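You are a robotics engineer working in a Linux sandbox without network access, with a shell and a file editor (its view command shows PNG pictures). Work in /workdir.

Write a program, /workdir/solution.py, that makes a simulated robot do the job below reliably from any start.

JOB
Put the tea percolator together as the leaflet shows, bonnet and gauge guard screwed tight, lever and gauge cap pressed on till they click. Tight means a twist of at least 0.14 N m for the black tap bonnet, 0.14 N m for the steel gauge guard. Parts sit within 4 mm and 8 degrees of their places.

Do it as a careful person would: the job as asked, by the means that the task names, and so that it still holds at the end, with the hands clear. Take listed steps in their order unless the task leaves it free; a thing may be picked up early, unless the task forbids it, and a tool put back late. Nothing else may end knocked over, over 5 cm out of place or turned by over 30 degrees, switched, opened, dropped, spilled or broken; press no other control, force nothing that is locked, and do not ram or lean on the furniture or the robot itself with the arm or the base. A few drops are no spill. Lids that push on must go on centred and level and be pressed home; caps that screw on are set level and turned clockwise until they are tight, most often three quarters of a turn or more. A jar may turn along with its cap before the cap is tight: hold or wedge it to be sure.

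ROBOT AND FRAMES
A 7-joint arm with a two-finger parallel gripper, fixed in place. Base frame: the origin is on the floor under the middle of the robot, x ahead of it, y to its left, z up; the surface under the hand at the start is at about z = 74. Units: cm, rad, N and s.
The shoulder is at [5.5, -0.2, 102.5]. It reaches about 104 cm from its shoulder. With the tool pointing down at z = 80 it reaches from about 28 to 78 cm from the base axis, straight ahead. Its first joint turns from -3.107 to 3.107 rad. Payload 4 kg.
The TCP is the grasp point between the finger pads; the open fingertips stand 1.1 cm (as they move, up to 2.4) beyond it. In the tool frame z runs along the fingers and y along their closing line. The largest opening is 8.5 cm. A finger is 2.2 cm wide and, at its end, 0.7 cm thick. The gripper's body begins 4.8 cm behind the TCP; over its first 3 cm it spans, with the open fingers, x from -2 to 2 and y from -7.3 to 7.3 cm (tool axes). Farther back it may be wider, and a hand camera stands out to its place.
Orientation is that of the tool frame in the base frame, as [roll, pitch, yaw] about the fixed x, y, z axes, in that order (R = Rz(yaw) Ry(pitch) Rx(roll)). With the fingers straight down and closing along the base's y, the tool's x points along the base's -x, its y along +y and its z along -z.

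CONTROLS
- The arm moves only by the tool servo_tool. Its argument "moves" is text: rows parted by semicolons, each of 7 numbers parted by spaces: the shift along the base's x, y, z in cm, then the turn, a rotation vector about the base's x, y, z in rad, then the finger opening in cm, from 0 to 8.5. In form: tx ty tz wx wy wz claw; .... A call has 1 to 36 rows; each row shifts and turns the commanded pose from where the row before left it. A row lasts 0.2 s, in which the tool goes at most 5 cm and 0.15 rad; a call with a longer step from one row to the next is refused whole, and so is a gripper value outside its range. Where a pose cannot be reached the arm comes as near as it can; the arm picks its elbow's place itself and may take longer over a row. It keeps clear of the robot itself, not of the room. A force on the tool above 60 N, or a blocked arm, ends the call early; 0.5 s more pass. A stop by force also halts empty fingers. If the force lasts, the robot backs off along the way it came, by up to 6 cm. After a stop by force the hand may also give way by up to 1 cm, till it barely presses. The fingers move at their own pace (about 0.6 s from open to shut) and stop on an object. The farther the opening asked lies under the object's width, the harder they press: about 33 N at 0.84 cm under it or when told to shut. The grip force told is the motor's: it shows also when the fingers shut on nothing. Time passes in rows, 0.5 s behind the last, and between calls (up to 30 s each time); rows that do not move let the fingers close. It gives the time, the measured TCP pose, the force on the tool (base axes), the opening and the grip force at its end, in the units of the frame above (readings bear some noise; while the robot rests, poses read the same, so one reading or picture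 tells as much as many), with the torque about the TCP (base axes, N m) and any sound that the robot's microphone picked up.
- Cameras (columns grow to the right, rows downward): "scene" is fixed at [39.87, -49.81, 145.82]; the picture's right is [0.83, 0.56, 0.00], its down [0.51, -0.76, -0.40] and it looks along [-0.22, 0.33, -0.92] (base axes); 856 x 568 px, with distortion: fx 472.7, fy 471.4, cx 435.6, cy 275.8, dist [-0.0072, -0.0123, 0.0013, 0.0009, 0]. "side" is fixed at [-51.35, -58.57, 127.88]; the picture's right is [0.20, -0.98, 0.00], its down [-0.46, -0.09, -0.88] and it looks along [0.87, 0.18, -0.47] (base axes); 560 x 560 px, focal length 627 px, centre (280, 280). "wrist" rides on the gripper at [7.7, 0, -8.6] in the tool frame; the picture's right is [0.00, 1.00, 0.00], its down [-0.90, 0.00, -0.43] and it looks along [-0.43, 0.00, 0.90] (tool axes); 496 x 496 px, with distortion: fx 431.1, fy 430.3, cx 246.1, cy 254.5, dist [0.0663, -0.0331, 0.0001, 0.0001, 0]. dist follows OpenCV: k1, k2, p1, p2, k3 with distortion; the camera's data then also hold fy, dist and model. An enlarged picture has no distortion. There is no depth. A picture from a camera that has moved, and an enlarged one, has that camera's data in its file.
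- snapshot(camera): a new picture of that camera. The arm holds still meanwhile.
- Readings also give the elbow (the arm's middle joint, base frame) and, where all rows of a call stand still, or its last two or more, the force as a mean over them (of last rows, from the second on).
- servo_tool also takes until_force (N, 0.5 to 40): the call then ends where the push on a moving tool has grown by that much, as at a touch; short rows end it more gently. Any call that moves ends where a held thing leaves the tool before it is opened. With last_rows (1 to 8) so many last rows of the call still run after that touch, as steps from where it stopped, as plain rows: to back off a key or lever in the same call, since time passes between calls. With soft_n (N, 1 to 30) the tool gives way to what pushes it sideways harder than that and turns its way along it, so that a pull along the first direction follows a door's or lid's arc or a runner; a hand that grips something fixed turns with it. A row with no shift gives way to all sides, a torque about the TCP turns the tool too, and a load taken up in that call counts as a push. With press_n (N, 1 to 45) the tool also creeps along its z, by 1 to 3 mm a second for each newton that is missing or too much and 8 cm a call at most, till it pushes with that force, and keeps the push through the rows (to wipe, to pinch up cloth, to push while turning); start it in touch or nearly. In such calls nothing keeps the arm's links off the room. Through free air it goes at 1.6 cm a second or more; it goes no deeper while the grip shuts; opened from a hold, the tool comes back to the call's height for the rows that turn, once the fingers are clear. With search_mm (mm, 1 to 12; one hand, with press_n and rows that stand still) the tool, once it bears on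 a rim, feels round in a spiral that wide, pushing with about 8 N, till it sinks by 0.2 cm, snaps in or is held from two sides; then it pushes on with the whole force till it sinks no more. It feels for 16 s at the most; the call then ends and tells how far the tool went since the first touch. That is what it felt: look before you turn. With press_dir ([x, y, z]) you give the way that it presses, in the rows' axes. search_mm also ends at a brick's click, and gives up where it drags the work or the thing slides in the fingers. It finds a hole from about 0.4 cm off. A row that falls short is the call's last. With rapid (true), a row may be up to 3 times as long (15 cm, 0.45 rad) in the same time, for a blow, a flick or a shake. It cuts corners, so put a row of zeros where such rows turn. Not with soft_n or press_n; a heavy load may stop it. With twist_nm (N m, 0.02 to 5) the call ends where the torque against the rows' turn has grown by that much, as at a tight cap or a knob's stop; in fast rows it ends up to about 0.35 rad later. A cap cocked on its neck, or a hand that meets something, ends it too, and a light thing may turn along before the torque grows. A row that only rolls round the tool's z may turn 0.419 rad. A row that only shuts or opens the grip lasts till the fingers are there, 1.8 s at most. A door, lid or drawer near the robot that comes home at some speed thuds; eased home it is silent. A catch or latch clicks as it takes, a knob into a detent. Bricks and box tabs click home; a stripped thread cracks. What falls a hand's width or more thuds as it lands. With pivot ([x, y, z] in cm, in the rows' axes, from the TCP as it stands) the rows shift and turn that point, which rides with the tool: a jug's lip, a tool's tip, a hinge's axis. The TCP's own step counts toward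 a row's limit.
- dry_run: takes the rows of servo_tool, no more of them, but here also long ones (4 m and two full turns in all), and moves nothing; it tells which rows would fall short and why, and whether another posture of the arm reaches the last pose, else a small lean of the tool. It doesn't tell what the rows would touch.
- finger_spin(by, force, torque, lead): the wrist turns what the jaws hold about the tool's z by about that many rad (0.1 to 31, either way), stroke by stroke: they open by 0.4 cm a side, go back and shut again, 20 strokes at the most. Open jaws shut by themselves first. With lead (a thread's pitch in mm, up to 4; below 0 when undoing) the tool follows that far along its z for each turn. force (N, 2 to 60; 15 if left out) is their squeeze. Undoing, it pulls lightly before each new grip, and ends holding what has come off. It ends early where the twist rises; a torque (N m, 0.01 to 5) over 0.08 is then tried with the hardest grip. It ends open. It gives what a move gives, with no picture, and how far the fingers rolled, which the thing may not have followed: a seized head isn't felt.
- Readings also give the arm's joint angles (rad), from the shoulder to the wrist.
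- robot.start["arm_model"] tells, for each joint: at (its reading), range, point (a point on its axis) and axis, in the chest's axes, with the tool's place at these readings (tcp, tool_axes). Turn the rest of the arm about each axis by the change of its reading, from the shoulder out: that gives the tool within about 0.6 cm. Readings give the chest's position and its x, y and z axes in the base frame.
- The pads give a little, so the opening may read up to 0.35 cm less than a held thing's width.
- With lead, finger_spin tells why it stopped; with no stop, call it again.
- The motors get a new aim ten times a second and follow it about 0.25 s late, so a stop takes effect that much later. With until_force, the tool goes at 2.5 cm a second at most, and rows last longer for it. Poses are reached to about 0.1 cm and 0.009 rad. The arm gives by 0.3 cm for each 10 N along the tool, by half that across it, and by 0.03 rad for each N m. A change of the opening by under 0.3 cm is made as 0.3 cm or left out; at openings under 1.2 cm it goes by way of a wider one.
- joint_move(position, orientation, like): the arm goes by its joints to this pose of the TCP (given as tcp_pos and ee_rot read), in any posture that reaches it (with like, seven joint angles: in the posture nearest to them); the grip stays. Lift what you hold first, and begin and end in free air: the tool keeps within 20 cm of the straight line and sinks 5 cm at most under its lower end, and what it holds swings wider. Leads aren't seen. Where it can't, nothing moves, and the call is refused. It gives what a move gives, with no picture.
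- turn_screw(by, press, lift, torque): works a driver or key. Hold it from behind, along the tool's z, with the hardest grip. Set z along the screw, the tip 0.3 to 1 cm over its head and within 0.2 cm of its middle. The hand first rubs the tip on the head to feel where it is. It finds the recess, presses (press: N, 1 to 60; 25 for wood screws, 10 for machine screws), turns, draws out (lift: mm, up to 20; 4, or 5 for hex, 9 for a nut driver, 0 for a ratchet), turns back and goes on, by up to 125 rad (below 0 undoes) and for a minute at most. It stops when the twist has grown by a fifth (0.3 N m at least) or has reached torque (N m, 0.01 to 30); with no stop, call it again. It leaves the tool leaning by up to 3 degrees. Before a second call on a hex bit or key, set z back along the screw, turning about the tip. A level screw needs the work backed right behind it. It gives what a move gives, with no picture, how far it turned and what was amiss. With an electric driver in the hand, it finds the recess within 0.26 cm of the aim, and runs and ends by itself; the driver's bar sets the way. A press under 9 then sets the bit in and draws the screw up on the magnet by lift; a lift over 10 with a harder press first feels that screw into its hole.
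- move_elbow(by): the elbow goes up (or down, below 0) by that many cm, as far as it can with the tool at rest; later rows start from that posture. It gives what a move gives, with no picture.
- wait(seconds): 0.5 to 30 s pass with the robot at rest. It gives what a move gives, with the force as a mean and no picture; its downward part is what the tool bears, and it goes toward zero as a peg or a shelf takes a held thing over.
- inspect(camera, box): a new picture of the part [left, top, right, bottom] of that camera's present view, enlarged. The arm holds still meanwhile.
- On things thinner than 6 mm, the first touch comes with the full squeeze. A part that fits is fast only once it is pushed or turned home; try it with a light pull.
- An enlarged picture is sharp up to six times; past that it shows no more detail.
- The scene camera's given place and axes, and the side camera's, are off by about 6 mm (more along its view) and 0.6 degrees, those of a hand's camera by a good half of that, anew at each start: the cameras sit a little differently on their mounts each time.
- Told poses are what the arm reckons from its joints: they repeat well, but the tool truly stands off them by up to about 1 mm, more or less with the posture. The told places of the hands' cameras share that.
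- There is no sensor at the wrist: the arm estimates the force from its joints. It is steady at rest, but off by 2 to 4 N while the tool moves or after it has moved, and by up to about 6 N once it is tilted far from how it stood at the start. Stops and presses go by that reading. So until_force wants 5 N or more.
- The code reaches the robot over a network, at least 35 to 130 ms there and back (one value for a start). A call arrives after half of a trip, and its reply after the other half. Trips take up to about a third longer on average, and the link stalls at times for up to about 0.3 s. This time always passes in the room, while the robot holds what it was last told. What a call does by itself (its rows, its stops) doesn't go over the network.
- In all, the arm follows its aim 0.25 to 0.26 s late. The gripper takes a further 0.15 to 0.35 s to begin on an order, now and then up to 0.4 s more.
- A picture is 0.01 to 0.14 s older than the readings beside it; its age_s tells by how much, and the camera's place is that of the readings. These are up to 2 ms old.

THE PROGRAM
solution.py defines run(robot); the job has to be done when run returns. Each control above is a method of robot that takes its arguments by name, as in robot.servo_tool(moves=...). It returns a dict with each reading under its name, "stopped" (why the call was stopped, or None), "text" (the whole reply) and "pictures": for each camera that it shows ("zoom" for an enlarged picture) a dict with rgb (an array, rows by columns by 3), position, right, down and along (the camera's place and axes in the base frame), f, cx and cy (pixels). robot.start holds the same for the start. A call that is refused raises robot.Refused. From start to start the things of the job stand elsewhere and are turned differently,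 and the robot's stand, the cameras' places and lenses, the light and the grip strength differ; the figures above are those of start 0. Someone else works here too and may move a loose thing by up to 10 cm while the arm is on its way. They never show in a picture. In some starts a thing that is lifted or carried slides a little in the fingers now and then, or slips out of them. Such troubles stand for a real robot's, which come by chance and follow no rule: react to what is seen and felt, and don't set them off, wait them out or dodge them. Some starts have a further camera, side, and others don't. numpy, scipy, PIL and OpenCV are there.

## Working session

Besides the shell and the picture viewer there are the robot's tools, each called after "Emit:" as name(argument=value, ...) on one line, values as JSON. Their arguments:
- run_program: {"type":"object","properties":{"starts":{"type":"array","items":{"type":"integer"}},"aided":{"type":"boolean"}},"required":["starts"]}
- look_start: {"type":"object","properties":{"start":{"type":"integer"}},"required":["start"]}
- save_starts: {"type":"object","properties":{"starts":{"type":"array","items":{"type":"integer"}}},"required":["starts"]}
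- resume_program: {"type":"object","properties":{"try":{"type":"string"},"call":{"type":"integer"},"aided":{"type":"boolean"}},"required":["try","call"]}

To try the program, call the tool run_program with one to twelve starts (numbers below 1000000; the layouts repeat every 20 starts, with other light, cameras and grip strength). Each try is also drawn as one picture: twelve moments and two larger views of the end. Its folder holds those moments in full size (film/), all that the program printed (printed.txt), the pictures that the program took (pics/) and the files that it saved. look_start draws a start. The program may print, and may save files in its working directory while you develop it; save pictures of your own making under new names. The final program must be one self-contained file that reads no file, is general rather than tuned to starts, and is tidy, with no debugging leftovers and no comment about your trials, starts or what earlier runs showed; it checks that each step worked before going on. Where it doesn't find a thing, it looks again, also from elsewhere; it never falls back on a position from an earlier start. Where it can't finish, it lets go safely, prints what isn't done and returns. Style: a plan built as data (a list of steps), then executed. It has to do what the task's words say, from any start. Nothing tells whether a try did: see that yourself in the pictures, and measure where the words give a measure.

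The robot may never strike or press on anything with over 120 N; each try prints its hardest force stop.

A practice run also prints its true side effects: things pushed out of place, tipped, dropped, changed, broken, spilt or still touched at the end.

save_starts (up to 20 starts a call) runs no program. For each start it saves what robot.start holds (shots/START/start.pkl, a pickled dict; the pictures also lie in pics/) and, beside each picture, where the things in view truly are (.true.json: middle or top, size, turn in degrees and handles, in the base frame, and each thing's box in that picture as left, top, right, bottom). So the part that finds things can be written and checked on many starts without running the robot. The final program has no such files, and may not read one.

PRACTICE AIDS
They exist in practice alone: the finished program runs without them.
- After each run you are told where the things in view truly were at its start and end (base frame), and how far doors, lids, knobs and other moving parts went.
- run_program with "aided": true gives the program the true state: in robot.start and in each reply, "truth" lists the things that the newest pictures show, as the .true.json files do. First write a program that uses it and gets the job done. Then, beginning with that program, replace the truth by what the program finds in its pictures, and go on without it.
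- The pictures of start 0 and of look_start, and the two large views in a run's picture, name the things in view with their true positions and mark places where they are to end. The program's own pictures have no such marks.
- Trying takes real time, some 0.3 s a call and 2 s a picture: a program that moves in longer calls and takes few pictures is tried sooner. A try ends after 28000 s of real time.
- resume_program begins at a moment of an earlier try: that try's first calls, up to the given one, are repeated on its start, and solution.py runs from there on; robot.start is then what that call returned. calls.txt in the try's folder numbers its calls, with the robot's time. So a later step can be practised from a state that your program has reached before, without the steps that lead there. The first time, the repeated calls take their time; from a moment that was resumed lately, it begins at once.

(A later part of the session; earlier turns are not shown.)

```bash
cd /workdir; for k in 4 14 16 18; do echo == $k; grep -E "^(calib|body|moved\?)" runs/025_start$k/log.txt | cut -c1-110 | awk '{printf "%s; ", $0} END{print ""}' | sed 's/moved? //g; s/  */ /g' | cut -c1-900; done; grep -h "^neighbour" runs/025_start*/log.txt | awk '{n=$2; i=3; if($3!~/^[0-9]/){n=$3;i=4}; s=$i*$(i+1); if(s<.3) print}' | cut -c1-100; grep -B2 -A3 "60 N\|above" runs/025_start16/log.txt | cut -c1-260
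```

```text
== 4
calib [-0.159 -0.429 -0.317 -0.001 0.002 0.005] 0.38 0.368; body 0.703 0.861 0.372 0.864 [ 39.458 -47.369 74.012] 136.739; 0.966 0.576 [ 0.2 -0.2 0. ]; 0.964 0.558 [ 0.2 -0.2 0. ]; 0.965 0.576 [ 0.2 -0.2 0. ]; 0.963 0.562 [ 0.2 -0.2 0. ]; 0.964 0.546 [ 0.2 -0.2 0. ]; 0.962 0.552 [ 0.2 -0.2 0. ]; 0.835 0.563 [ 0.2 -0.2 0. ]; 0.873 0.491 [ 0.2 -0.2 0. ]; 0.908 0.5 [ 0.2 -0.2 0. ]; -0.059 0.344 [ 4. 11.8 0. ]; 0.043 0.432 [3.4 2.4 0. ]; body 0.672 0.569 0.361 0.621 [ 39.451 -47.483 74.001] 136.596; 0.029 0.419 [2.6 3.4 0. ]; body 0.701 0.524 0.369 0.67 [ 39.427 -47.536 73.997] 136.733; 0.043 0.436 [3. 3.6 0. ]; body 0.71 0.519 0.375 0.673 [ 39.438 -47.449 73.997] 135.487; 
== 14
calib [ 0.577 -0.027 -0.968 0. -0.003 0. ] 0.347 0.366; body 0.907 0.822 0.276 0.862 [49.71 -0.583 74.005] -179.643; 0.949 0.805 [0. 0. 0.]; 0.965 0.867 [0. 0. 0.]; 0.964 0.851 [0. 0. 0.]; body 0.915 0.718 0.306 0.803 [49.495 -0.666 74.003] -179.697; body 0.924 0.73 0.318 0.791 [49.517 -0.757 74. ] 179.783; body 0.921 0.745 0.304 0.777 [49.49 -0.622 74.003] -179.966; 
== 16
calib [ 0.194 -0.219 -0.172 -0.001 -0.001 -0.002] 0.423 0.429; body 0.908 0.78 0.337 0.832 [ 43.439 -38.57 74.014] 134.407; 0.895 0.693 [0.2 0. 0. ]; 0.71 0.663 [0. 0.4 0. ]; 0.565 0.533 [0.2 0. 0. ]; 0.561 0.486 [ 0. -0.2 0. ]; 0.816 0.708 [0.4 0.2 0. ]; 0.591 0.572 [0.4 0.4 0. ]; 0.526 0.509 [0. 0.6 0. ]; 0.77 0.662 [0.2 0. 0. ]; 0.578 0.537 [0. 0.4 0. ]; 0.737 0.582 [0. 0.2 0. ]; 0.655 0.536 [0. 0.4 0. ]; 0.607 0.495 [0. 0.2 0. ]; 0.682 0.621 [0. 0.4 0. ]; 
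== 18
calib [ 0.018 -0.137 -0.306 -0.003 -0.002 -0.001] 0.413 0.413; body 0.776 0.778 0.295 0.857 [ 46.275 -10.944 74.003] 179.961; 0.083 0.475 [-9.6 10.8 0. ]; body 0.782 0.837 0.302 0.862 [ 46.235 -10.85 74.002] -179.881; 0.033 0.502 [-9.4 11. 0. ]; body 0.775 0.808 0.311 0.829 [ 46.168 -10.906 74.001] -179.924; 0.06 0.452 [-9.4 10.8 0. ]; body 0.812 0.788 0.284 0.843 [ 46.142 -10.941 73.998] 179.939; 
neighbour lever 0.722 0.109 err [-0.09  0.08 -0.  ] tilt 0
neighbour lever 0.656 0.104 err [-0.16  0.16  0.01] tilt 0
neighbour lever 0.702 0.095 err [-0.1   0.07  0.  ] tilt 0
neighbour lever 0.712 0.359 err [ 0.05  0.13 -0.  ] tilt 0
   #214 servo 1  [ 31.02 -25.38 101.95] err [-0.07  0.07 -0.45] [0.001 0.005 0.001] F [-0.1, -0.5, -0.5] M [0.01, 0.13, -0.17] w 1.96 0.0 q7 -1.54 t 451.1
   #215 servo 2  [ 35.21 -30.16 101.91] err [-0.08  0.09 -0.49] [ 0.002  0.003 -0.005] F [-0.3, -0.3, 0.7] M [-0.22, -0.07, -0.1] w 4.08 0.1 q7 -1.52 t 452.5
   #216 servo 2  [ 35.25 -30.22  94.77] err [-0.04  0.03 -0.09] [ 0.001  0.001 -0.005] F [-1.5, 1.3, 0.8] M [-0.17, -0.1, -0.08] w 4.04 0.0 q7 -1.51 t 454.0 | stopped in row 2: the force on the tool passed its limit at 60 N (the readings are from after the sto
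arrived [-0.698  0.365  0.145  1.744 -0.059  1.038 -1.508] [17.2, -10.1, 141.7]
site gauge [ 35.19  -30.039  85.864] [-0.096  0.209  0.   ] 0.696
   #218 servo 2  [ 35.24 -30.19 102.46] err [-0.01  0.03  0.06] [ 0.003 -0.     0.   ] F [-0.9, 1.2, -0.9] M [-0.09, -0.04, -0.51] w 4.08 0.1 q7 -1.52 t 455.7 | None ['stops so far: 1, the hardest at 60 N']
   #219 servo 22  [ 35.27 -30.31 102.4 ] err [-0.02 -0.06  0.  ] [-0.004 -0.001 -0.002] F [-0.7, -0.4, 0.2] M [0.14, -0.08, -0.14] w 4.08 0.1 q7 1.46 t 460.9 | None ['stops so far: 1, the hardest at 60 N']
   #220 servo 2  [ 35.29 -30.2   94.86] err [ 0.    0.05 -0.  ] [-0.003  0.    -0.002] F [-1.0, 0.9, 0.5] M [-0.31, -0.25, -0.17] w 4.08 0.1 q7 1.4 t 462.3 | None ['stops so far: 1, the hardest at 60 N']
arrived [-1.087  0.396 -0.394  1.73   0.176  1.047  1.405] [12.91, -14.5, 141.38]
site gauge [ 35.174 -30.039  85.864] [-0.112  0.209  0.   ] 0.476
bias seal [-0.006 -0.006  0.   ] [-0.006 -0.006  0.   ] mean [ 35.182 -30.039  85.864] [ 35.182 -30.039  85.864] true [ 35.046 -29.919]
choose seal 1.198 0.287 [-0.006  0.022  3.404] -75.0 -60.0 10.0
   #222 servo 2  [ 35.27 -30.16 102.39] err [-0.02  0.04 -0.01] [-0.005 -0.003 -0.002] F [-0.8, -0.7, 0.3] M [0.05, -0.05, -0.2] w 4.08 0.1 q7 1.45 t 466.7 | None ['stops so far: 1, the hardest at 60 N']
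   #223 servo 16  [ 20.69 -67.66 102.45] err [-0.04 -0.    0.05] [0.004 0.    0.003] F [-0.4, 0.6, -0.2] M [-0.03, -0.12, -0.32] w 2.76 0.0 q7 0.1 t 470.8 | None ['stops so far: 1, the hardest at 60 N']
arrived [-1.323  0.892  0.154  0.548 -0.136  1.536  0.098] [13.49, -31.98, 128.8]
neighbour guard 0.68 1.0 err [-0.03  0.14 -0.01] tilt 0
neighbour seal 0.925 0.767 err [ 0.06  0.1  -0.  ] tilt 0
   #225 servo 1  [ 20.72 -67.67 102.39] err [-0.01 -0.01 -0.01] [ 0.003  0.002 -0.004] F [0.0, 0.6, -0.3] M [-0.13, 0.06, -0.29] w 2.76 0.1 q7 0.09 t 472.4 | None ['stops so far: 1, the hardest at 60 N']
   #226 servo 5  [ 21.22 -69.84  83.25] err [ 0.03 -0.09  0.25] [ 0.001  0.002 -0.004] F [-0.7, 0.3, 1.4] M [-0.03, 0.12, -0.3] w 2.76 0.0 q7 0.1 t 474.2 | None ['stops so far: 1, the hardest at 60 N']
arrived [-1.321  1.042  0.113  0.853 -0.12   1.079  0.105] [14.5, -35.39, 123.7]
examine seal [ 21.139 -69.601  74.408] [-0.056  0.17   0.01 ] -0.0 0.542 0.938 err [-0.06 -0.    0.01] tilt 0
   #228 servo 7 {'until_force': 10} [ 21.09 -69.6   77.86] err [-0.04 -0.02  0.05] [ 0.003  0.002 -0.004] F [-0.3, 0.6, 1.1] M [-0.11, -0.05, -0.18] w 2.76 0.0 q7 0.11 t 477.8 | None ['stops so far: 1, the hardest at 60 N']
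examine seal [ 21.181 -69.586  74.43 ] [0.041 0.015 0.021] 0.0 0.847 0.877 err [-0.02  0.01  0.03] tilt 0
   #230 servo 5  [ 21.06 -69.61  77.85] err [-0.07 -0.03  0.04] [ 0.003  0.002 -0.004] F [-0.4, 0.4, 0.7] M [-0.06, -0.06, -0.21] w 1.2 15.0 q7 0.11 t 480.5 | None ['mean force: [-0.26, 0.55, 0.67]', 'stops so far: 1, the hardest at 60 N']
in hand seal [-0.019 -0.01  -0.033  0.   ] 0.672 true offset [ 0.1   -0.021 -0.076] 2 w 1.2 15.0
   #232 servo 2  [ 21.07 -69.57  80.89] err [-0.06  0.01  0.08] [ 0.003  0.002 -0.004] F [-0.2, 0.5, 1.1] M [0.03, 0.13, -0.26] w 1.2 15.9 q7 0.11 t 482.1 | None ['stops so far: 1, the hardest at 60 N']
   #233 servo 6  [ 20.08 -65.34 103.41] err [-0.09  0.06  0.02] [ 0.003  0.002 -0.004] F [-0.2, 0.4, -0.4] M [0.01, 0.18, -0.07] w 1.2 14.9 q7 0.09 t 484.2 | None ['stops so far: 1, the hardest at 60 N']
   #234 servo 14  [ 35.17 -29.97 103.38] err [-0.01  0.06 -0.01] [-0.004  0.003  0.   ] F [0.0, 0.1, 0.6] M [-0.17, -0.05, -0.05] w 1.2 14.8 q7 -0.31 t 487.9 | None ['stops so far: 1, the hardest at 60 N']
   #235 servo 3  [ 35.2  -30.    92.69] err [ 0.02  0.03 -0.  ] [-0.001  0.005 -0.002] F [-1.0, 1.4, 1.2] M [-0.24, -0.2, -0.23] w 1.2 15.4 q7 -0.34 t 489.4 | None ['stops so far: 1, the hardest at 60 N']
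arrived [-0.756  0.295  0.007  1.944  0.079  0.742 -0.344] [14.61, -8.81, 142.69]
in hand seal [-0.032 -0.006 -0.027 -0.004] 0.604 true offset [ 0.003 -0.018 -0.052] 2 w 1.2 15.4
moved? 0.591 0.572 [0.4 0.4 0. ]
   #238 servo 5 {'until_force': 8} [ 35.18 -30.01  89.72] err [-0.    0.02  0.03] [-0.001  0.005 -0.002] F [-0.6, 0.2, 0.0] M [-0.14, -0.16, -0.09] w 1.2 14.5 q7 -0.35 t 492.6 | None ['stops so far: 1, the hardest at 60 N']
   #239 servo 4 {'until_force': 6} [ 35.16 -30.01  88.6 ] err [-0.02  0.02  0.06] [-0.003  0.004 -0.002] F [-1.3, 0.6, 0.4] M [-0.27, -0.2, 0.03] w 1.2 14.6 q7 -0.35 t 494.2 | None ['stops so far: 1, the hardest at 60 N']
touch seal [-0.036  0.008 11.158] 11.2
   #240 servo 4  [ 35.16 -30.    88.52] err [-0.02  0.03 -0.02] [-0.003  0.004 -0.002] F [-1.2, 0.5, 0.4] M [-0.29, -0.24, 0.05] w 2.16 0.0 q7 -0.35 t 496.1 | None ['mean force: [-1.17, 0.66, 0.56]', 'stops so far: 1, the hardest at 60 N']
   #241 servo 2  [ 35.17 -30.01  92.81] err [-0.01  0.02  0.01] [-0.003  0.004 -0.002] F [0.7, 0.6, 0.2] M [-0.08, 0.06, -0.32] w 2.16 0.1 q7 -0.34 t 497.3 | None ['stops so far: 1, the hardest at 60 N']
   #242 servo 3  [ 35.11 -29.99 102.41] err [-0.06  0.02  0.01] [-0.002  0.003 -0.002] F [0.2, 0.1, 0.1] M [-0.06, -0.15, -0.26] w 2.16 0.0 q7 -0.31 t 498.8 | None ['stops so far: 1, the hardest at 60 N']
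   #243 servo 11  [ 35.13 -29.96 102.43] err [-0.05  0.08  0.03] [ 0.006  0.003 -0.007] F [-1.6, -1.0, -0.5] M [0.1, -0.19, -0.29] w 2.16 0.1 q7 -1.51 t 501.9 | None ['stops so far: 1, the hardest at 60 N']
   #244 servo 2  [ 35.12 -29.95  95.78] err [-0.06  0.09 -0.02] [ 0.007  0.005 -0.003] F [-0.4, 0.6, 0.1] M [0.0, -0.05, -0.31] w 2.16 0.1 q7 -1.48 t 503.1 | None ['stops so far: 1, the hardest at 60 N']
arrived [-0.649  0.353  0.209  1.73  -0.084  1.077 -1.485] [17.38, -9.29, 141.9]
examine seal [ 35.144 -30.058  85.203] [-0.039 -0.019  0.003] 15.0 0.663 0.211 err [-0.06  0.04  0.  ] tilt 0
STEP guard 0 real 876.528
   #246 servo 2  [ 35.08 -29.88 102.48] err [-0.04  0.07  0.08] [ 0.005  0.002 -0.003] F [-0.5, 1.5, -0.3] M [-0.16, 0.04, -0.19] w 2.16 0.1 q7 -1.5 t 504.9 | None ['stops so far: 1, the hardest at 60 N']
   #247 servo 1  [ 35.28 -30.14 102.44] err [-0.01  0.11  0.04] [ 0.006  0.005 -0.003] F [-0.5, 1.7, 0.1] M [-0.33, -0.02, -0.21] w 3.96 0.0 q7 -1.5 t 506.5 | None ['stops so far: 1, the hardest at 60 N']
   #248 servo 2  [ 35.21 -30.25  94.91] err [-0.08 -0.    0.05] [ 0.007  0.005 -0.003] F [-1.2, 0.0, 0.6] M [0.02, -0.08, -0.35] w 3.96 0.1 q7 -1.48 t 507.7 | None ['stops so far: 1, the hardest at 60 N']
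arrived [-0.668  0.368  0.188  1.737 -0.079  1.054 -1.485] [17.6, -9.9, 141.71]
site gauge [ 35.174 -30.087  85.864] [-0.112  0.161  0.   ] 0.328
   #250 servo 2  [ 35.15 -30.16 102.4 ] err [-0.06  0.09  0.  ] [ 0.005  0.002 -0.003] F [0.5, 1.3, 0.2] M [-0.16, 0.2, -0.16] w 3.96 0.0 q7 -1.5 t 509.4 | None ['stops so far: 1, the hardest at 60 N']
   #251 servo 22  [ 35.22 -30.25 102.41] err [-0.07 -0.    0.01] [-0.003 -0.003 -0.002] F [-1.1, -0.1, -0.2] M [0.08, -0.06, -0.11] w 3.96 0.1 q7 1.48 t 514.6 | None ['stops so far: 1, the hardest at 60 N']
   #252 servo 2  [ 35.2  -30.27  94.87] err [-0.09 -0.02  0.01] [-0.003 -0.002 -0.003] F [-0.5, 0.2, -0.2] M [-0.06, -0.01, -0.02] w 3.96 0.1 q7 1.44 t 515.8 | None ['stops so far: 1, the hardest at 60 N']
arrived [-1.037  0.384 -0.316  1.735  0.136  1.04   1.445] [13.39, -13.7, 141.61]
site gauge [ 35.19  -30.183  85.864] [-0.096  0.064  0.   ] 0.467
bias guard [-0.028  0.04   0.   ] [-0.028  0.04   0.   ] mean [ 35.182 -30.135  85.864] [ 35.182 -30.135  85.864] true [ 35.062 -29.936]
choose guard 1.195 0.799 [ 0.    0.   10.38] -75.0 -45.0 0.0
   #254 servo 2  [ 35.07 -30.25 102.38] err [-0.13  0.02 -0.02] [-0.005 -0.005 -0.004] F [-1.3, -0.2, -0.3] M [0.07, -0.2, -0.11] w 3.96 0.2 q7 1.48 t 522.6 | None ['stops so far: 1, the hardest at 60 N']
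   #255 servo 15  [ 14.04 -53.02 102.41] err [-0.11  0.06  0.01] [ 0.002  0.001 -0.008] F [-0.7, 0.0, 0.5] M [0.02, -0.16, -0.1] w 3.68 0.0 q7 0.19 t 526.4 | None ['stops so far: 1, the hardest at 60 N']
arrived [-1.306  0.567  0.218  1.157 -0.117  1.429  0.192] [11.41, -22.08, 137.9]
neighbour stem 0.796 1.0 err [ 0.02  0.19 -0.01] tilt 0
neighbour guard 0.768 0.988 err [ 0.01  0.08 -0.01] tilt 0
neighbour cap 0.742 1.0 err [0.06 0.16 0.04] tilt 0
neighbour tube 0.716 1.0 err [ 0.03  0.25 -0.01] tilt 0
   #257 servo 1  [ 14.05 -53.01 102.4 ] err [-0.1   0.07  0.  ] [-0.     0.002 -0.004] F [-0.5, -0.2, 0.5] M [0.03, -0.15, -0.08] w 3.68 0.1 q7 0.19 t 528.2 | None ['stops so far: 1, the hardest at 60 N']
   #258 servo 4  [ 14.07 -53.06  90.33] err [-0.08  0.02 -0.06] [ 0.001  0.002 -0.004] F [-0.2, -0.7, 0.3] M [0.06, -0.07, -0.03] w 3.68 0.2 q7 0.2 t 529.8 | None ['stops so far: 1, the hardest at 60 N']
arrived [-1.314  0.661  0.183  1.393 -0.122  1.101  0.204] [11.99, -25.19, 135.63]
examine guard [ 14.136 -52.981  74.382] [-0.016  0.1   -0.012] 0.0 0.796 1.0 err [-0.06  0.02 -0.02] tilt 0
   #260 servo 7 {'until_force': 10} [ 14.02 -52.93  84.75] err [-0.12  0.05 -0.01] [ 0.001  0.002 -0.004] F [-0.1, 0.1, 0.7] M [-0.07, 0.1, 0.03] w 3.68 0.1 q7 0.22 t 533.6 | None ['stops so far: 1, the hardest at 60 N']
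examine guard [ 14.154 -52.976  74.394] [0.018 0.005 0.012] 0.0 0.816 0.978 err [-0.05  0.02 -0.01] tilt 0
   #262 servo 5  [ 14.02 -52.94  84.78] err [-0.12  0.04  0.02] [-0.     0.002 -0.004] F [0.1, 0.1, 1.0] M [-0.08, 0.11, 0.02] w 2.08 35.1 q7 0.22 t 536.4 | None ['mean force: [-0.07, 0.23, 0.87]', 'stops so far: 1, the hardest at 60 N']
in hand guard [-0.028 -0.017 -0.005 -0.001] 0.669 true offset [ 0.009 -0.079 -0.018] 1 w 2.08 35.1
   #264 servo 2  [ 14.07 -52.94  87.84] err [-0.07  0.04  0.08] [-0.001  0.003 -0.004] F [-1.2, -0.4, -0.4] M [0.12, -0.18, -0.14] w 2.08 35.3 q7 0.21 t 538.1 | None ['stops so far: 1, the hardest at 60 N']
   #265 servo 6  [ 13.97 -52.83 110.42] err [-0.1   0.11  0.02] [ 0.001  0.004 -0.004] F [-0.4, -0.7, 0.7] M [-0.04, 0.06, -0.47] w 2.08 35.3 q7 0.18 t 540.3 | None ['stops so far: 1, the hardest at 60 N']
   #266 servo 10  [ 35.08 -29.92 110.35] err [-0.06  0.15 -0.05] [-0.006  0.004 -0.004] F [-1.0, -0.2, 0.2] M [0.12, -0.07, -0.15] w 2.08 34.9 q7 0.01 t 543.2 | None ['stops so far: 1, the hardest at 60 N']
   #267 servo 3  [ 35.11 -30.   100.61] err [-0.04  0.07  0.01] [-0.003  0.003 -0.005] F [-0.5, -0.3, 0.2] M [0.23, -0.24, -0.04] w 2.08 35.0 q7 -0.0 t 544.7 | None ['stops so far: 1, the hardest at 60 N']
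arrived [-0.812  0.3   -0.019  1.634  0.014  1.208 -0.003] [14.09, -9.4, 142.7]
in hand guard [-0.023 -0.019 -0.002  0.   ] 0.699 true offset [ 0.065 -0.04   0.012] 0 w 2.08 35.0
moved? 0.526 0.509 [0.  0.6 0. ]
   #270 servo 4 {'until_force': 8} [ 35.08 -29.99  97.58] err [-0.07  0.08 -0.02] [-0.003  0.003 -0.005] F [-0.9, -1.1, -0.5] M [-0.04, 0.05, -0.15] w 2.08 35.3 q7 -0.0 t 548.2 | None ['stops so far: 1, the hardest at 60 N']
   #271 servo 2  [ 35.11 -30.11  97.55] err [-0.1   0.05 -0.06] [-0.003  0.004 -0.005] F [-0.7, -0.9, -0.7] M [-0.03, 0.14, -0.24] w 2.08 35.0 q7 -0.0 t 549.4 | None ['stops so far: 1, the hardest at 60 N']
   #272 servo 8 {'until_force': 6} [ 35.11 -30.02  95.78] err [-0.1   0.14  0.47] [-0.003  0.004 -0.005] F [-0.9, 0.7, 0.7] M [-0.3, 0.1, -0.05] w 2.08 34.9 q7 -0.0 t 552.0 | stopped in row 8: the force on the tool changed by as much as was asked ['stops so fa
touch guard [-0.073  0.018 11.383] 11.4
   #273 servo 10 {'twist_nm': 0.35} [ 35.22 -30.16  95.69] err [ 0.11 -0.14 -0.  ] [-0.002 -0.007  0.002] F [3.7, -1.6, -0.8] M [-0.08, 0.27, -0.15] w 2.08 35.4 q7 -2.01 t 554.9 | None ['stops so far: 1, the hardest at 60 N']
stroke 2.705 False 0.431 0.51 -0.15 35.4
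   #274 servo 4  [ 35.11 -30.06  95.7 ] err [ 0.   -0.04  0.01] [-0.     0.     0.005] F [0.6, -0.1, 0.9] M [0.14, 0.27, -0.15] w 3.0 0.0 q7 -2.01 t 557.0 | None ['mean force: [1.28, -0.51, 0.71]', 'stops so far: 1, the hardest at 60 N']
   #275 servo 14  [ 35.16 -30.04  95.65] err [ 0.05 -0.02 -0.04] [-0.002 -0.002  0.008] F [-0.4, 1.5, -0.8] M [-0.41, -0.14, -0.14] w 3.0 0.0 q7 1.81 t 562.2 | None ['stops so far: 1, the hardest at 60 N']
   #276 servo 1  [ 35.22 -30.21  95.69] err [ 0.04 -0.07 -0.  ] [ 0.001 -0.006  0.001] F [-0.7, 1.5, -0.6] M [-0.45, -0.11, -0.1] w 3.0 0.0 q7 1.81 t 563.3 | None ['stops so far: 1, the hardest at 60 N']
   #277 servo 2  [ 35.19 -30.09  95.68] err [ 0.05 -0.03 -0.02] [-0.001 -0.006  0.001] F [-0.5, 1.6, -0.5] M [-0.43, -0.15, -0.03] w 3.0 0.0 q7 1.81 t 564.5 | None ['stops so far: 1, the hardest at 60 N']
< truncated lines 100-284 >
...0.01 t 844.5 | None ['stops so far: 1, the hardest at 60 N']
arrived [-0.215  0.85   0.075  0.618 -0.051  1.679 -0.01 ] [36.8, -7.3, 130.22]
neighbour lid 0.873 1.0 err [-0.11 -0.07  0.07] tilt 0
neighbour cover 0.826 1.0 err [-0.17 -0.18  0.01] tilt 0
neighbour basket 0.786 1.0 err [-0.15 -0.16  0.02] tilt 0
   #414 servo 1  [ 67.07 -14.74 102.42] err [0.07 0.05 0.02] [-0.002  0.005 -0.003] F [0.2, 0.8, 0.5] M [-0.19, -0.1, -0.23] w 3.35 0.0 q7 -0.0 t 846.1 | None ['stops so far: 1, the hardest at 60 N']
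   #415 servo 5  [ 73.1  -16.12  85.55] err [0.06 0.13 0.13] [-0.002  0.005 -0.003] F [-0.7, 0.5, 0.2] M [-0.25, -0.17, -0.2] w 3.35 0.0 q7 -0.01 t 848.7 | None ['stops so far: 1, the hardest at 60 N']
arrived [-0.218  1.124  0.073  0.579 -0.063  1.443 -0.007] [42.89, -8.71, 120.59]
examine basket [ 72.958 -16.155  74.391] [-0.077  0.1   -0.024] -0.0 0.719 1.0 err [-0.04 -0.05 -0.01] tilt 0
   #417 servo 8 {'until_force': 10} [ 73.   -16.05  78.8 ] err [0.04 0.1  0.02] [-0.002  0.006 -0.003] F [-0.2, -0.1, 1.3] M [0.01, -0.21, -0.25] w 3.35 0.1 q7 -0.0 t 852.8 | None ['stops so far: 1, the hardest at 60 N']
examine basket [ 72.944 -16.137  74.255] [-0.014  0.018 -0.136] -0.0 0.776 1.0 err [-0.06 -0.04 -0.14] tilt 0
   #419 servo 5  [ 73.03 -16.05  78.85] err [0.07 0.1  0.07] [-0.002  0.005 -0.003] F [-0.3, 0.2, 3.0] M [-0.04, -0.15, -0.28] w 1.76 31.2 q7 -0.0 t 856.1 | None ['mean force: [-0.05, 0.05, 1.47]', 'stops so far: 1, the hardest at 60 N']
in hand basket [-0.041 -0.013  0.092 -0.014] 0.781 true offset [ 0.    -0.056 -0.009] 0 w 1.76 31.2
   #421 servo 2  [ 73.   -16.11  81.82] err [0.04 0.04 0.04] [-0.002  0.005 -0.003] F [-0.7, 0.2, 0.2] M [-0.17, -0.18, -0.36] w 1.76 31.3 q7 -0.0 t 857.8 | None ['stops so far: 1, the hardest at 60 N']
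   #422 servo 7  [ 64.99 -14.13 104.4 ] err [ 0.03  0.05 -0.06] [-0.002  0.006 -0.003] F [-1.0, -0.6, -1.2] M [0.05, -0.26, -0.17] w 1.76 31.3 q7 -0.01 t 860.1 | None ['stops so far: 1, the hardest at 60 N']
   #423 servo 10  [ 43.3  -38.57 104.47] err [0.04 0.08 0.01] [ 0.002  0.005 -0.002] F [0.5, -0.2, -0.2] M [-0.06, -0.14, -0.27] w 1.76 31.7 q7 0.09 t 863.1 | None ['stops so far: 1, the hardest at 60 N']
   #424 servo 1  [ 43.35 -38.58 102.72] err [0.09 0.07 0.06] [ 0.003  0.007 -0.002] F [0.3, 0.1, -0.4] M [-0.16, -0.07, -0.24] w 1.76 31.2 q7 0.09 t 864.1 | None ['stops so far: 1, the hardest at 60 N']
arrived [-0.693  0.574  0.202  1.136 -0.103  1.452  0.087] [23.29, -15.11, 137.69]
in hand basket [-0.045 -0.015  0.082 -0.016] 0.803 true offset [-0.032 -0.045  0.061] 0 w 1.76 31.2
moved? 0.655 0.536 [0.  0.4 0. ]
   #427 servo 5 {'until_force': 8} [ 43.33 -38.59  99.63] err [ 0.07  0.06 -0.03] [ 0.003  0.007 -0.002] F [-1.7, -0.2, -0.4] M [-0.03, -0.47, -0.38] w 1.76 31.0 q7 0.09 t 867.3 | None ['stops so far: 1, the hardest at 60 N']
   #428 servo 2  [ 43.32 -38.59  99.66] err [ 0.13  0.12 -0.03] [ 0.003  0.007 -0.002] F [-1.6, 0.0, -0.5] M [-0.05, -0.44, -0.42] w 1.76 31.0 q7 0.09 t 868.5 | None ['stops so far: 1, the hardest at 60 N']
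   #429 servo 2  [ 43.23 -38.74  99.62] err [ 0.1   0.02 -0.07] [ 0.003  0.007 -0.002] F [-1.1, 0.3, -0.3] M [-0.05, -0.38, -0.35] w 1.76 31.1 q7 0.09 t 869.7 | None ['stops so far: 1, the hardest at 60 N']
   #430 servo 2  [ 43.19 -38.63  99.75] err [0.02 0.04 0.02] [ 0.003  0.007 -0.002] F [-0.7, 0.4, -0.6] M [-0.11, -0.31, -0.38] w 1.76 31.4 q7 0.09 t 870.9 | None ['stops so far: 1, the hardest at 60 N']
   #431 servo 2  [ 43.32 -38.58  99.58] err [ 0.08  0.11 -0.06] [ 0.003  0.007 -0.002] F [-0.8, 0.6, 0.0] M [-0.13, -0.32, -0.36] w 1.76 31.6 q7 0.09 t 872.1 | None ['stops so far: 1, the hardest at 60 N']
   #432 servo 21 {'until_force': 6} [ 43.37 -38.64  93.95] err [0.13 0.05 0.51] [ 0.003  0.007 -0.002] F [-0.9, -0.3, -0.2] M [0.02, -0.29, -0.34] w 1.76 31.4 q7 0.1 t 877.3 | stopped in row 21: the force on the tool changed by as much as was asked ['stops so 
touch basket [ 0.077  0.021 15.491] 15.5
   #433 servo 4  [ 43.37 -38.64  93.95] err [0. 0. 0.] [0. 0. 0.] F [-0.7, -0.4, -0.3] M [0.01, -0.23, -0.35] w 2.83 0.1 q7 0.1 t 879.3 | None ['mean force: [-0.67, -0.35, -0.43]', 'stops so far: 1, the hardest at 60 N']
   #434 servo 2  [ 43.32 -38.6   99.55] err [-0.05  0.04  0.05] [-0.005 -0.004  0.   ] F [0.0, 1.6, -0.8] M [-0.21, -0.04, -0.25] w 2.83 0.0 q7 0.09 t 880.5 | None ['stops so far: 1, the hardest at 60 N']
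examine basket [ 43.207 -38.565  89.5  ] [-0.013  0.064  0.   ] -30.0 0.631 1.0 err [-0.09  0.03  0.  ] tilt 0
STEP cover 0 real 1123.906
   #436 servo 1  [ 43.27 -38.62 102.41] err [-0.05 -0.02  0.01] [-0.005 -0.004  0.   ] F [-0.6, 0.9, -0.5] M [-0.14, 0.03, -0.08] w 2.83 0.2 q7 0.09 t 882.0 | None ['stops so far: 1, the hardest at 60 N']
   #437 servo 11  [ 43.17 -38.63 103.83] err [-0.01 -0.06  0.03] [-0.001  0.002 -0.002] F [-1.3, 0.9, -0.9] M [-0.08, -0.17, -0.21] w 8.52 0.1 q7 -1.35 t 885.0 | None ['stops so far: 1, the hardest at 60 N']
arrived [-0.515  0.59   0.564  1.133 -0.302  1.497 -1.347] [26.28, -12.19, 137.3]
guide stem [ 43.248 -38.656  82.011] [ 0.067 -0.085  0.008] 0.662 1.0
   #439 servo 22  [ 43.13 -38.64 103.81] err [-0.05 -0.07  0.01] [ 0.001 -0.003 -0.   ] F [-0.9, 1.2, 1.1] M [-0.14, -0.1, -0.17] w 8.52 0.1 q7 1.53 t 890.8 | None ['stops so far: 1, the hardest at 60 N']
arrived [-0.88   0.564 -0.134  1.119  0.068  1.461  1.534] [19.89, -17.59, 138.09]
guide stem [ 43.173 -38.695  82.009] [-0.008 -0.124  0.006] 0.723 1.0
bias cover [-0.04  -0.012  0.001] [-0.04  -0.012  0.001] mean [ 43.211 -38.676  82.01 ] [ 43.211 -38.676  82.01 ] true [ 43.139 -38.404]
choose cover 1.195 0.799 [0.    0.    3.276] -30.0 -45.0 0.0
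   #441 servo 9  [ 62.45 -25.57 102.4 ] err [ 0.01 -0.02  0.  ] [-0.001  0.001 -0.001] F [-0.9, 0.7, 1.9] M [-0.02, -0.22, -0.29] w 3.8 0.1 q7 -0.05 t 898.9 | None ['stops so far: 1, the hardest at 60 N']
arrived [-0.382  0.812  0.136  0.698 -0.098  1.635 -0.054] [34.18, -11.91, 131.39]
neighbour cover 0.87 1.0 err [-0.1   0.02  0.01] tilt 0
   #443 servo 1  [ 62.45 -25.58 102.37] err [ 0.01 -0.03 -0.03] [-0.  0. -0.] F [-0.8, 0.8, 1.4] M [-0.01, -0.11, -0.33] w 3.8 0.1 q7 -0.05 t 900.5 | None ['stops so far: 1, the hardest at 60 N']
   #444 servo 5  [ 62.46 -25.6   84.04] err [ 0.02 -0.05  0.04] [-0.001 -0.004 -0.   ] F [0.4, 0.8, 0.9] M [-0.07, -0.02, -0.37] w 3.8 0.0 q7 -0.03 t 902.3 | None ['stops so far: 1, the hardest at 60 N']
arrived [-0.374  0.913  0.122  1.093 -0.106  1.138 -0.031] [36.91, -12.7, 128.1]
examine cover [ 62.402 -25.394  74.418] [-0.041  0.158  0.014] 0.0 0.726 1.0 err [0.   0.01 0.02] tilt 0
   #446 servo 8 {'until_force': 10} [ 62.36 -25.46  77.63] err [-0.04 -0.07 -0.06] [-0.002 -0.005 -0.   ] F [-0.5, -0.1, 1.0] M [-0.05, -0.12, -0.3] w 3.8 0.0 q7 -0.03 t 906.4 | None ['stops so far: 1, the hardest at 60 N']
examine cover [ 62.485 -25.443  74.525] [ 0.083 -0.049  0.108] 0.0 0.665 1.0 err [ 0.09 -0.04  0.13] tilt 0
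   #448 servo 5  [ 62.41 -25.44  77.74] err [ 0.01 -0.05  0.05] [-0.004 -0.006 -0.   ] F [-0.6, 0.0, 3.7] M [0.03, -0.17, -0.36] w 2.12 43.3 q7 -0.03 t 909.0 | None ['mean force: [-0.46, 0.28, 2.96]', 'stops so far: 1, the hardest at 60 N']
in hand cover [-0.027 -0.007 -0.016 -0.024] 0.674 true offset [ 0.001 -0.031  0.018] 0 w 2.12 43.3
   #450 servo 2  [ 62.37 -25.47  80.66] err [-0.03 -0.08 -0.03] [-0.004 -0.006 -0.   ] F [-0.7, 0.1, 0.0] M [0.01, -0.17, -0.22] w 2.12 43.5 q7 -0.03 t 910.6 | None ['stops so far: 1, the hardest at 60 N']
   #451 servo 6  [ 62.31 -25.48 103.33] err [-0.06 -0.01  0.01] [-0.004 -0.006 -0.   ] F [1.3, 1.5, -0.4] M [-0.38, 0.02, -0.41] w 2.12 43.6 q7 -0.05 t 912.9 | None ['stops so far: 1, the hardest at 60 N']
   #452 servo 8  [ 43.11 -38.75 103.31] err [-0.12 -0.05 -0.01] [-0.    -0.006  0.002] F [-0.1, -0.5, -0.6] M [-0.05, 0.05, -0.15] w 2.12 43.0 q7 0.11 t 915.6 | None ['stops so far: 1, the hardest at 60 N']
   #453 servo 1  [ 43.16 -38.72 101.5 ] err [-0.07 -0.02 -0.02] [ 0.    -0.006  0.004] F [-0.4, -0.7, -0.2] M [0.15, -0.08, -0.26] w 2.12 42.9 q7 0.11 t 916.6 | None ['stops so far: 1, the hardest at 60 N']
arrived [-0.7    0.562  0.201  1.194 -0.113  1.386  0.108] [22.91, -15.01, 138.0]
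in hand cover [-0.022  0.001 -0.017 -0.024] 0.643 true offset [ 0.035 -0.035  0.078] 0 w 2.12 42.9
moved? 0.607 0.495 [0.  0.2 0. ]
   #456 servo 5 {'until_force': 8} [ 43.15 -38.75  98.51] err [-0.08 -0.05 -0.01] [ 0.001 -0.004  0.004] F [-0.7, 0.8, 0.3] M [-0.19, -0.12, -0.13] w 2.12 42.6 q7 0.11 t 919.8 | None ['stops so far: 1, the hardest at 60 N']
   #457 servo 2  [ 43.26 -38.71  98.49] err [-0.06 -0.07 -0.04] [ 0.001 -0.004  0.004] F [-0.5, 0.6, 0.4] M [-0.17, -0.09, -0.16] w 2.12 43.1 q7 0.11 t 921.0 | None ['stops so far: 1, the hardest at 60 N']
   #458 servo 10 {'until_force': 6} [ 43.24 -38.66  96.22] err [-0.08 -0.02  0.49] [ 0.    -0.003  0.004] F [-1.2, 1.1, 0.8] M [-0.14, -0.32, -0.05] w 2.12 43.1 q7 0.12 t 924.0 | stopped in row 10: the force on the tool changed by as much as was asked ['stops 
touch cover [ 0.017  0.035 18.898] 18.9
   #459 servo 4  [ 43.25 -38.66  96.22] err [0.01 0.   0.  ] [0. 0. 0.] F [-1.0, 0.9, 0.3] M [-0.14, -0.35, -0.08] w 3.2 0.1 q7 0.12 t 926.0 | None ['mean force: [-0.99, 0.99, 0.35]', 'stops so far: 1, the hardest at 60 N']
   #460 servo 2  [ 43.27 -38.68 101.53] err [ 0.03 -0.02  0.03] [-0.001 -0.001 -0.   ] F [-0.3, -0.1, 0.8] M [-0.03, 0.06, -0.43] w 3.2 0.0 q7 0.11 t 927.2 | None ['stops so far: 1, the hardest at 60 N']
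examine cover [ 43.269 -38.618  92.915] [0.058 0.057 0.015] -15.0 0.704 1.0 err [-0.03  0.08  0.01] tilt 0
STEP lid 0 real 1158.691
   #462 servo 1  [ 43.25 -38.7  102.47] err [-0.02 -0.02  0.07] [-0.001 -0.001 -0.   ] F [0.1, 0.5, 0.3] M [-0.22, 0.04, -0.45] w 3.2 0.1 q7 0.11 t 928.7 | None ['stops so far: 1, the hardest at 60 N']
   #463 servo 11  [ 43.55 -38.63 105.34] err [ 0.11 -0.06 -0.07] [-0.002  0.003 -0.007] F [-0.3, 1.7, -0.8] M [-0.23, -0.07, -0.43] w 8.52 0.1 q7 -1.36 t 931.7 | None ['stops so far: 1, the hardest at 60 N']
arrived [-0.517  0.592  0.565  1.079 -0.3    1.546 -1.365] [26.41, -12.3, 137.2]
site rim [ 43.319 -38.45   96.414] [-0.12  0.12  0.  ] 0.065
   #465 servo 22  [ 43.5  -38.61 105.39] err [ 0.06 -0.04 -0.02] [-0.001 -0.001 -0.002] F [-1.3, 0.4, -0.2] M [-0.08, -0.22, -0.33] w 8.52 0.0 q7 1.53 t 937.4 | None ['stops so far: 1, the hardest at 60 N']
arrived [-0.866  0.565 -0.122  1.065  0.066  1.511  1.531] [20.19, -17.49, 138.0]
site rim [ 43.199 -38.54   96.414] [-0.24  0.03  0.  ] 0.153
bias lid [-0.074 -0.01  -0.   ] [-0.074 -0.01  -0.   ] mean [ 43.259 -38.495  96.414] [ 43.259 -38.495  96.414] true [ 43.071 -38.333]
choose lid 1.195 0.799 [0.    0.    5.309] -15.0 -45.0 0.0
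   #467 servo 9  [ 56.3   -7.85 102.4 ] err [ 0.11 -0.1   0.  ] [ 0.001 -0.    -0.008] F [-0.4, 0.5, -0.2] M [-0.2, -0.06, -0.36] w 4.72 0.1 q7 -0.1 t 945.9 | None ['stops so far: 1, the hardest at 60 N']
arrived [-0.133  0.496  0.04   1.271 -0.019  1.375 -0.096] [25.82, -3.2, 139.5]
neighbour lid 0.905 1.0 err [-0.05  0.03  0.07] tilt 0
   #469 servo 1  [ 56.27  -7.73 102.39] err [ 0.08  0.02 -0.01] [-0.001  0.    -0.007] F [-0.3, 0.5, -0.1] M [-0.18, 0.0, -0.36] w 4.72 0.1 q7 -0.1 t 948.1 | None ['stops so far: 1, the hardest at 60 N']
   #470 servo 5  [56.27 -7.79 86.31] err [ 0.08 -0.04 -0.01] [ 0.    -0.    -0.007] F [-0.7, 1.3, 0.0] M [-0.2, -0.25, -0.17] w 4.72 0.0 q7 -0.09 t 949.9 | None ['stops so far: 1, the hardest at 60 N']
arrived [-0.134  0.653  0.037  1.553 -0.026  0.937 -0.091] [31.28, -3.89, 135.89]
examine lid [56.137 -7.64  74.44 ] [-0.056  0.112  0.024] -0.0 0.872 1.0 err [ 0.04 -0.04  0.09] tilt 0
   #472 servo 8 {'until_force': 10} [56.18 -7.63 79.74] err [ 0.04  0.01 -0.01] [ 0.    -0.    -0.007] F [-0.3, -0.4, 1.5] M [0.19, -0.05, -0.23] w 4.72 0.0 q7 -0.09 t 954.0 | None ['stops so far: 1, the hardest at 60 N']
examine lid [56.121 -7.64  74.495] [-0.016  0.001  0.055] -0.0 0.859 1.0 err [ 0.02 -0.04  0.15] tilt 0
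   #474 servo 5  [56.17 -7.61 79.75] err [0.03 0.03 0.  ] [-0.001  0.    -0.007] F [-0.2, 0.1, 1.1] M [-0.08, -0.05, -0.34] w 3.16 43.2 q7 -0.09 t 956.7 | None ['mean force: [-0.23, -0.24, 1.48]', 'stops so far: 1, the hardest at 60 N']
in hand lid [-0.052 -0.017 -0.05  -0.004] 0.843 true offset [-0.047  0.001 -0.01 ] 0 w 3.16 43.2
   #476 servo 2  [56.12 -7.64 82.68] err [-0.02  0.   -0.07] [-0.001  0.    -0.007] F [-0.3, 0.5, -2.0] M [-0.23, -0.07, -0.2] w 3.16 43.5 q7 -0.09 t 958.4 | None ['stops so far: 1, the hardest at 60 N']
   #477 servo 6  [ 56.17  -7.6  105.35] err [0.05 0.04 0.04] [-0.003  0.001 -0.007] F [0.3, 0.2, -1.3] M [-0.07, 0.05, -0.17] w 3.16 43.6 q7 -0.1 t 960.5 | None ['stops so far: 1, the hardest at 60 N']
   #478 servo 9  [ 43.31 -38.47 105.26] err [ 0.03  0.04 -0.05] [ 0.003 -0.    -0.004] F [-0.4, 1.6, -1.5] M [-0.27, 0.07, -0.44] w 3.16 43.7 q7 0.09 t 963.1 | None ['stops so far: 1, the hardest at 60 N']
arrived [-0.681  0.559  0.237  1.084 -0.126  1.513  0.093] [23.1, -14.5, 138.12]
in hand lid [-0.056 -0.017 -0.059 -0.005] 0.756 true offset [-0.098  0.028  0.   ] 0 w 3.16 43.7
moved? 0.682 0.621 [0.  0.4 0. ]
   #481 servo 5 {'until_force': 8} [ 43.31 -38.5  102.17] err [ 0.03  0.01 -0.04] [-0.001  0.001 -0.005] F [-1.4, 0.4, 0.2] M [-0.01, -0.25, -0.17] w 3.16 43.5 q7 0.1 t 966.3 | None ['stops so far: 1, the hardest at 60 N']
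   #482 servo 6 {'until_force': 6} [ 43.36 -38.54 101.03] err [ 0.08 -0.03  0.52] [-0.003 -0.    -0.005] F [-1.5, -0.2, 1.2] M [0.06, -0.17, -0.2] w 3.16 43.5 q7 0.1 t 968.5 | stopped in row 6: the force on the tool changed by as much as was asked ['stops so f
touch lid [ 0.078 -0.049 21.72 ] 21.7
   #483 servo 9 {'press_n': 8, 'press_dir': [0, 0, -1]} [ 43.37 -38.55 101.03] err [ 0.01 -0.01  0.  ] [-0.001 -0.002  0.   ] F [-2.1, 1.3, 8.5] M [0.1, -0.01, -0.23] w 3.16 43.1 q7 0.1 t 971.1 | None ['mean force: [-1.8, 0.86, 6.27]', 'stops so far: 1, the ha
   #484 servo 1  [ 43.36 -38.52 101.03] err [-0.01  0.03  0.  ] [0. 0. 0.] F [-0.4, -1.0, 4.9] M [0.07, 0.15, -0.1] w 3.16 43.2 q7 0.1 t 972.1 | None ['stops so far: 1, the hardest at 60 N']
   #485 servo 4  [ 43.36 -38.49 101.03] err [-0.01  0.06  0.  ] [ 0.001  0.001 -0.   ] F [-0.7, 0.6, 0.9] M [-0.05, -0.1, -0.22] w 4.12 0.1 q7 0.1 t 974.5 | None ['mean force: [-0.64, 0.62, 0.98]', 'stops so far: 1, the hardest at 60 N']
   #486 servo 2  [ 43.33 -38.43 106.45] err [-0.04  0.12 -0.15] [0. 0. 0.] F [-1.3, 0.7, -0.3] M [-0.13, -0.23, -0.42] w 4.12 0.0 q7 0.09 t 975.8 | None ['stops so far: 1, the hardest at 60 N']
examine lid [ 43.27  -38.421  95.726] [0.011 0.074 0.026] -30.0 0.805 1.0 err [-0.03  0.08  0.08] tilt 0
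   #488 servo 2  [ 43.27 -38.38 114.25] err [-0.06  0.05 -0.2 ] [-0.001  0.001 -0.   ] F [0.2, 0.5, -0.5] M [0.03, -0.05, -0.57] w 4.12 0.1 q7 0.08 t 977.4 | None ['stops so far: 1, the hardest at 60 N']
arrived [-0.702  0.572  0.244  0.768 -0.133  1.808  0.079] [23.09, -15.21, 137.79]
```

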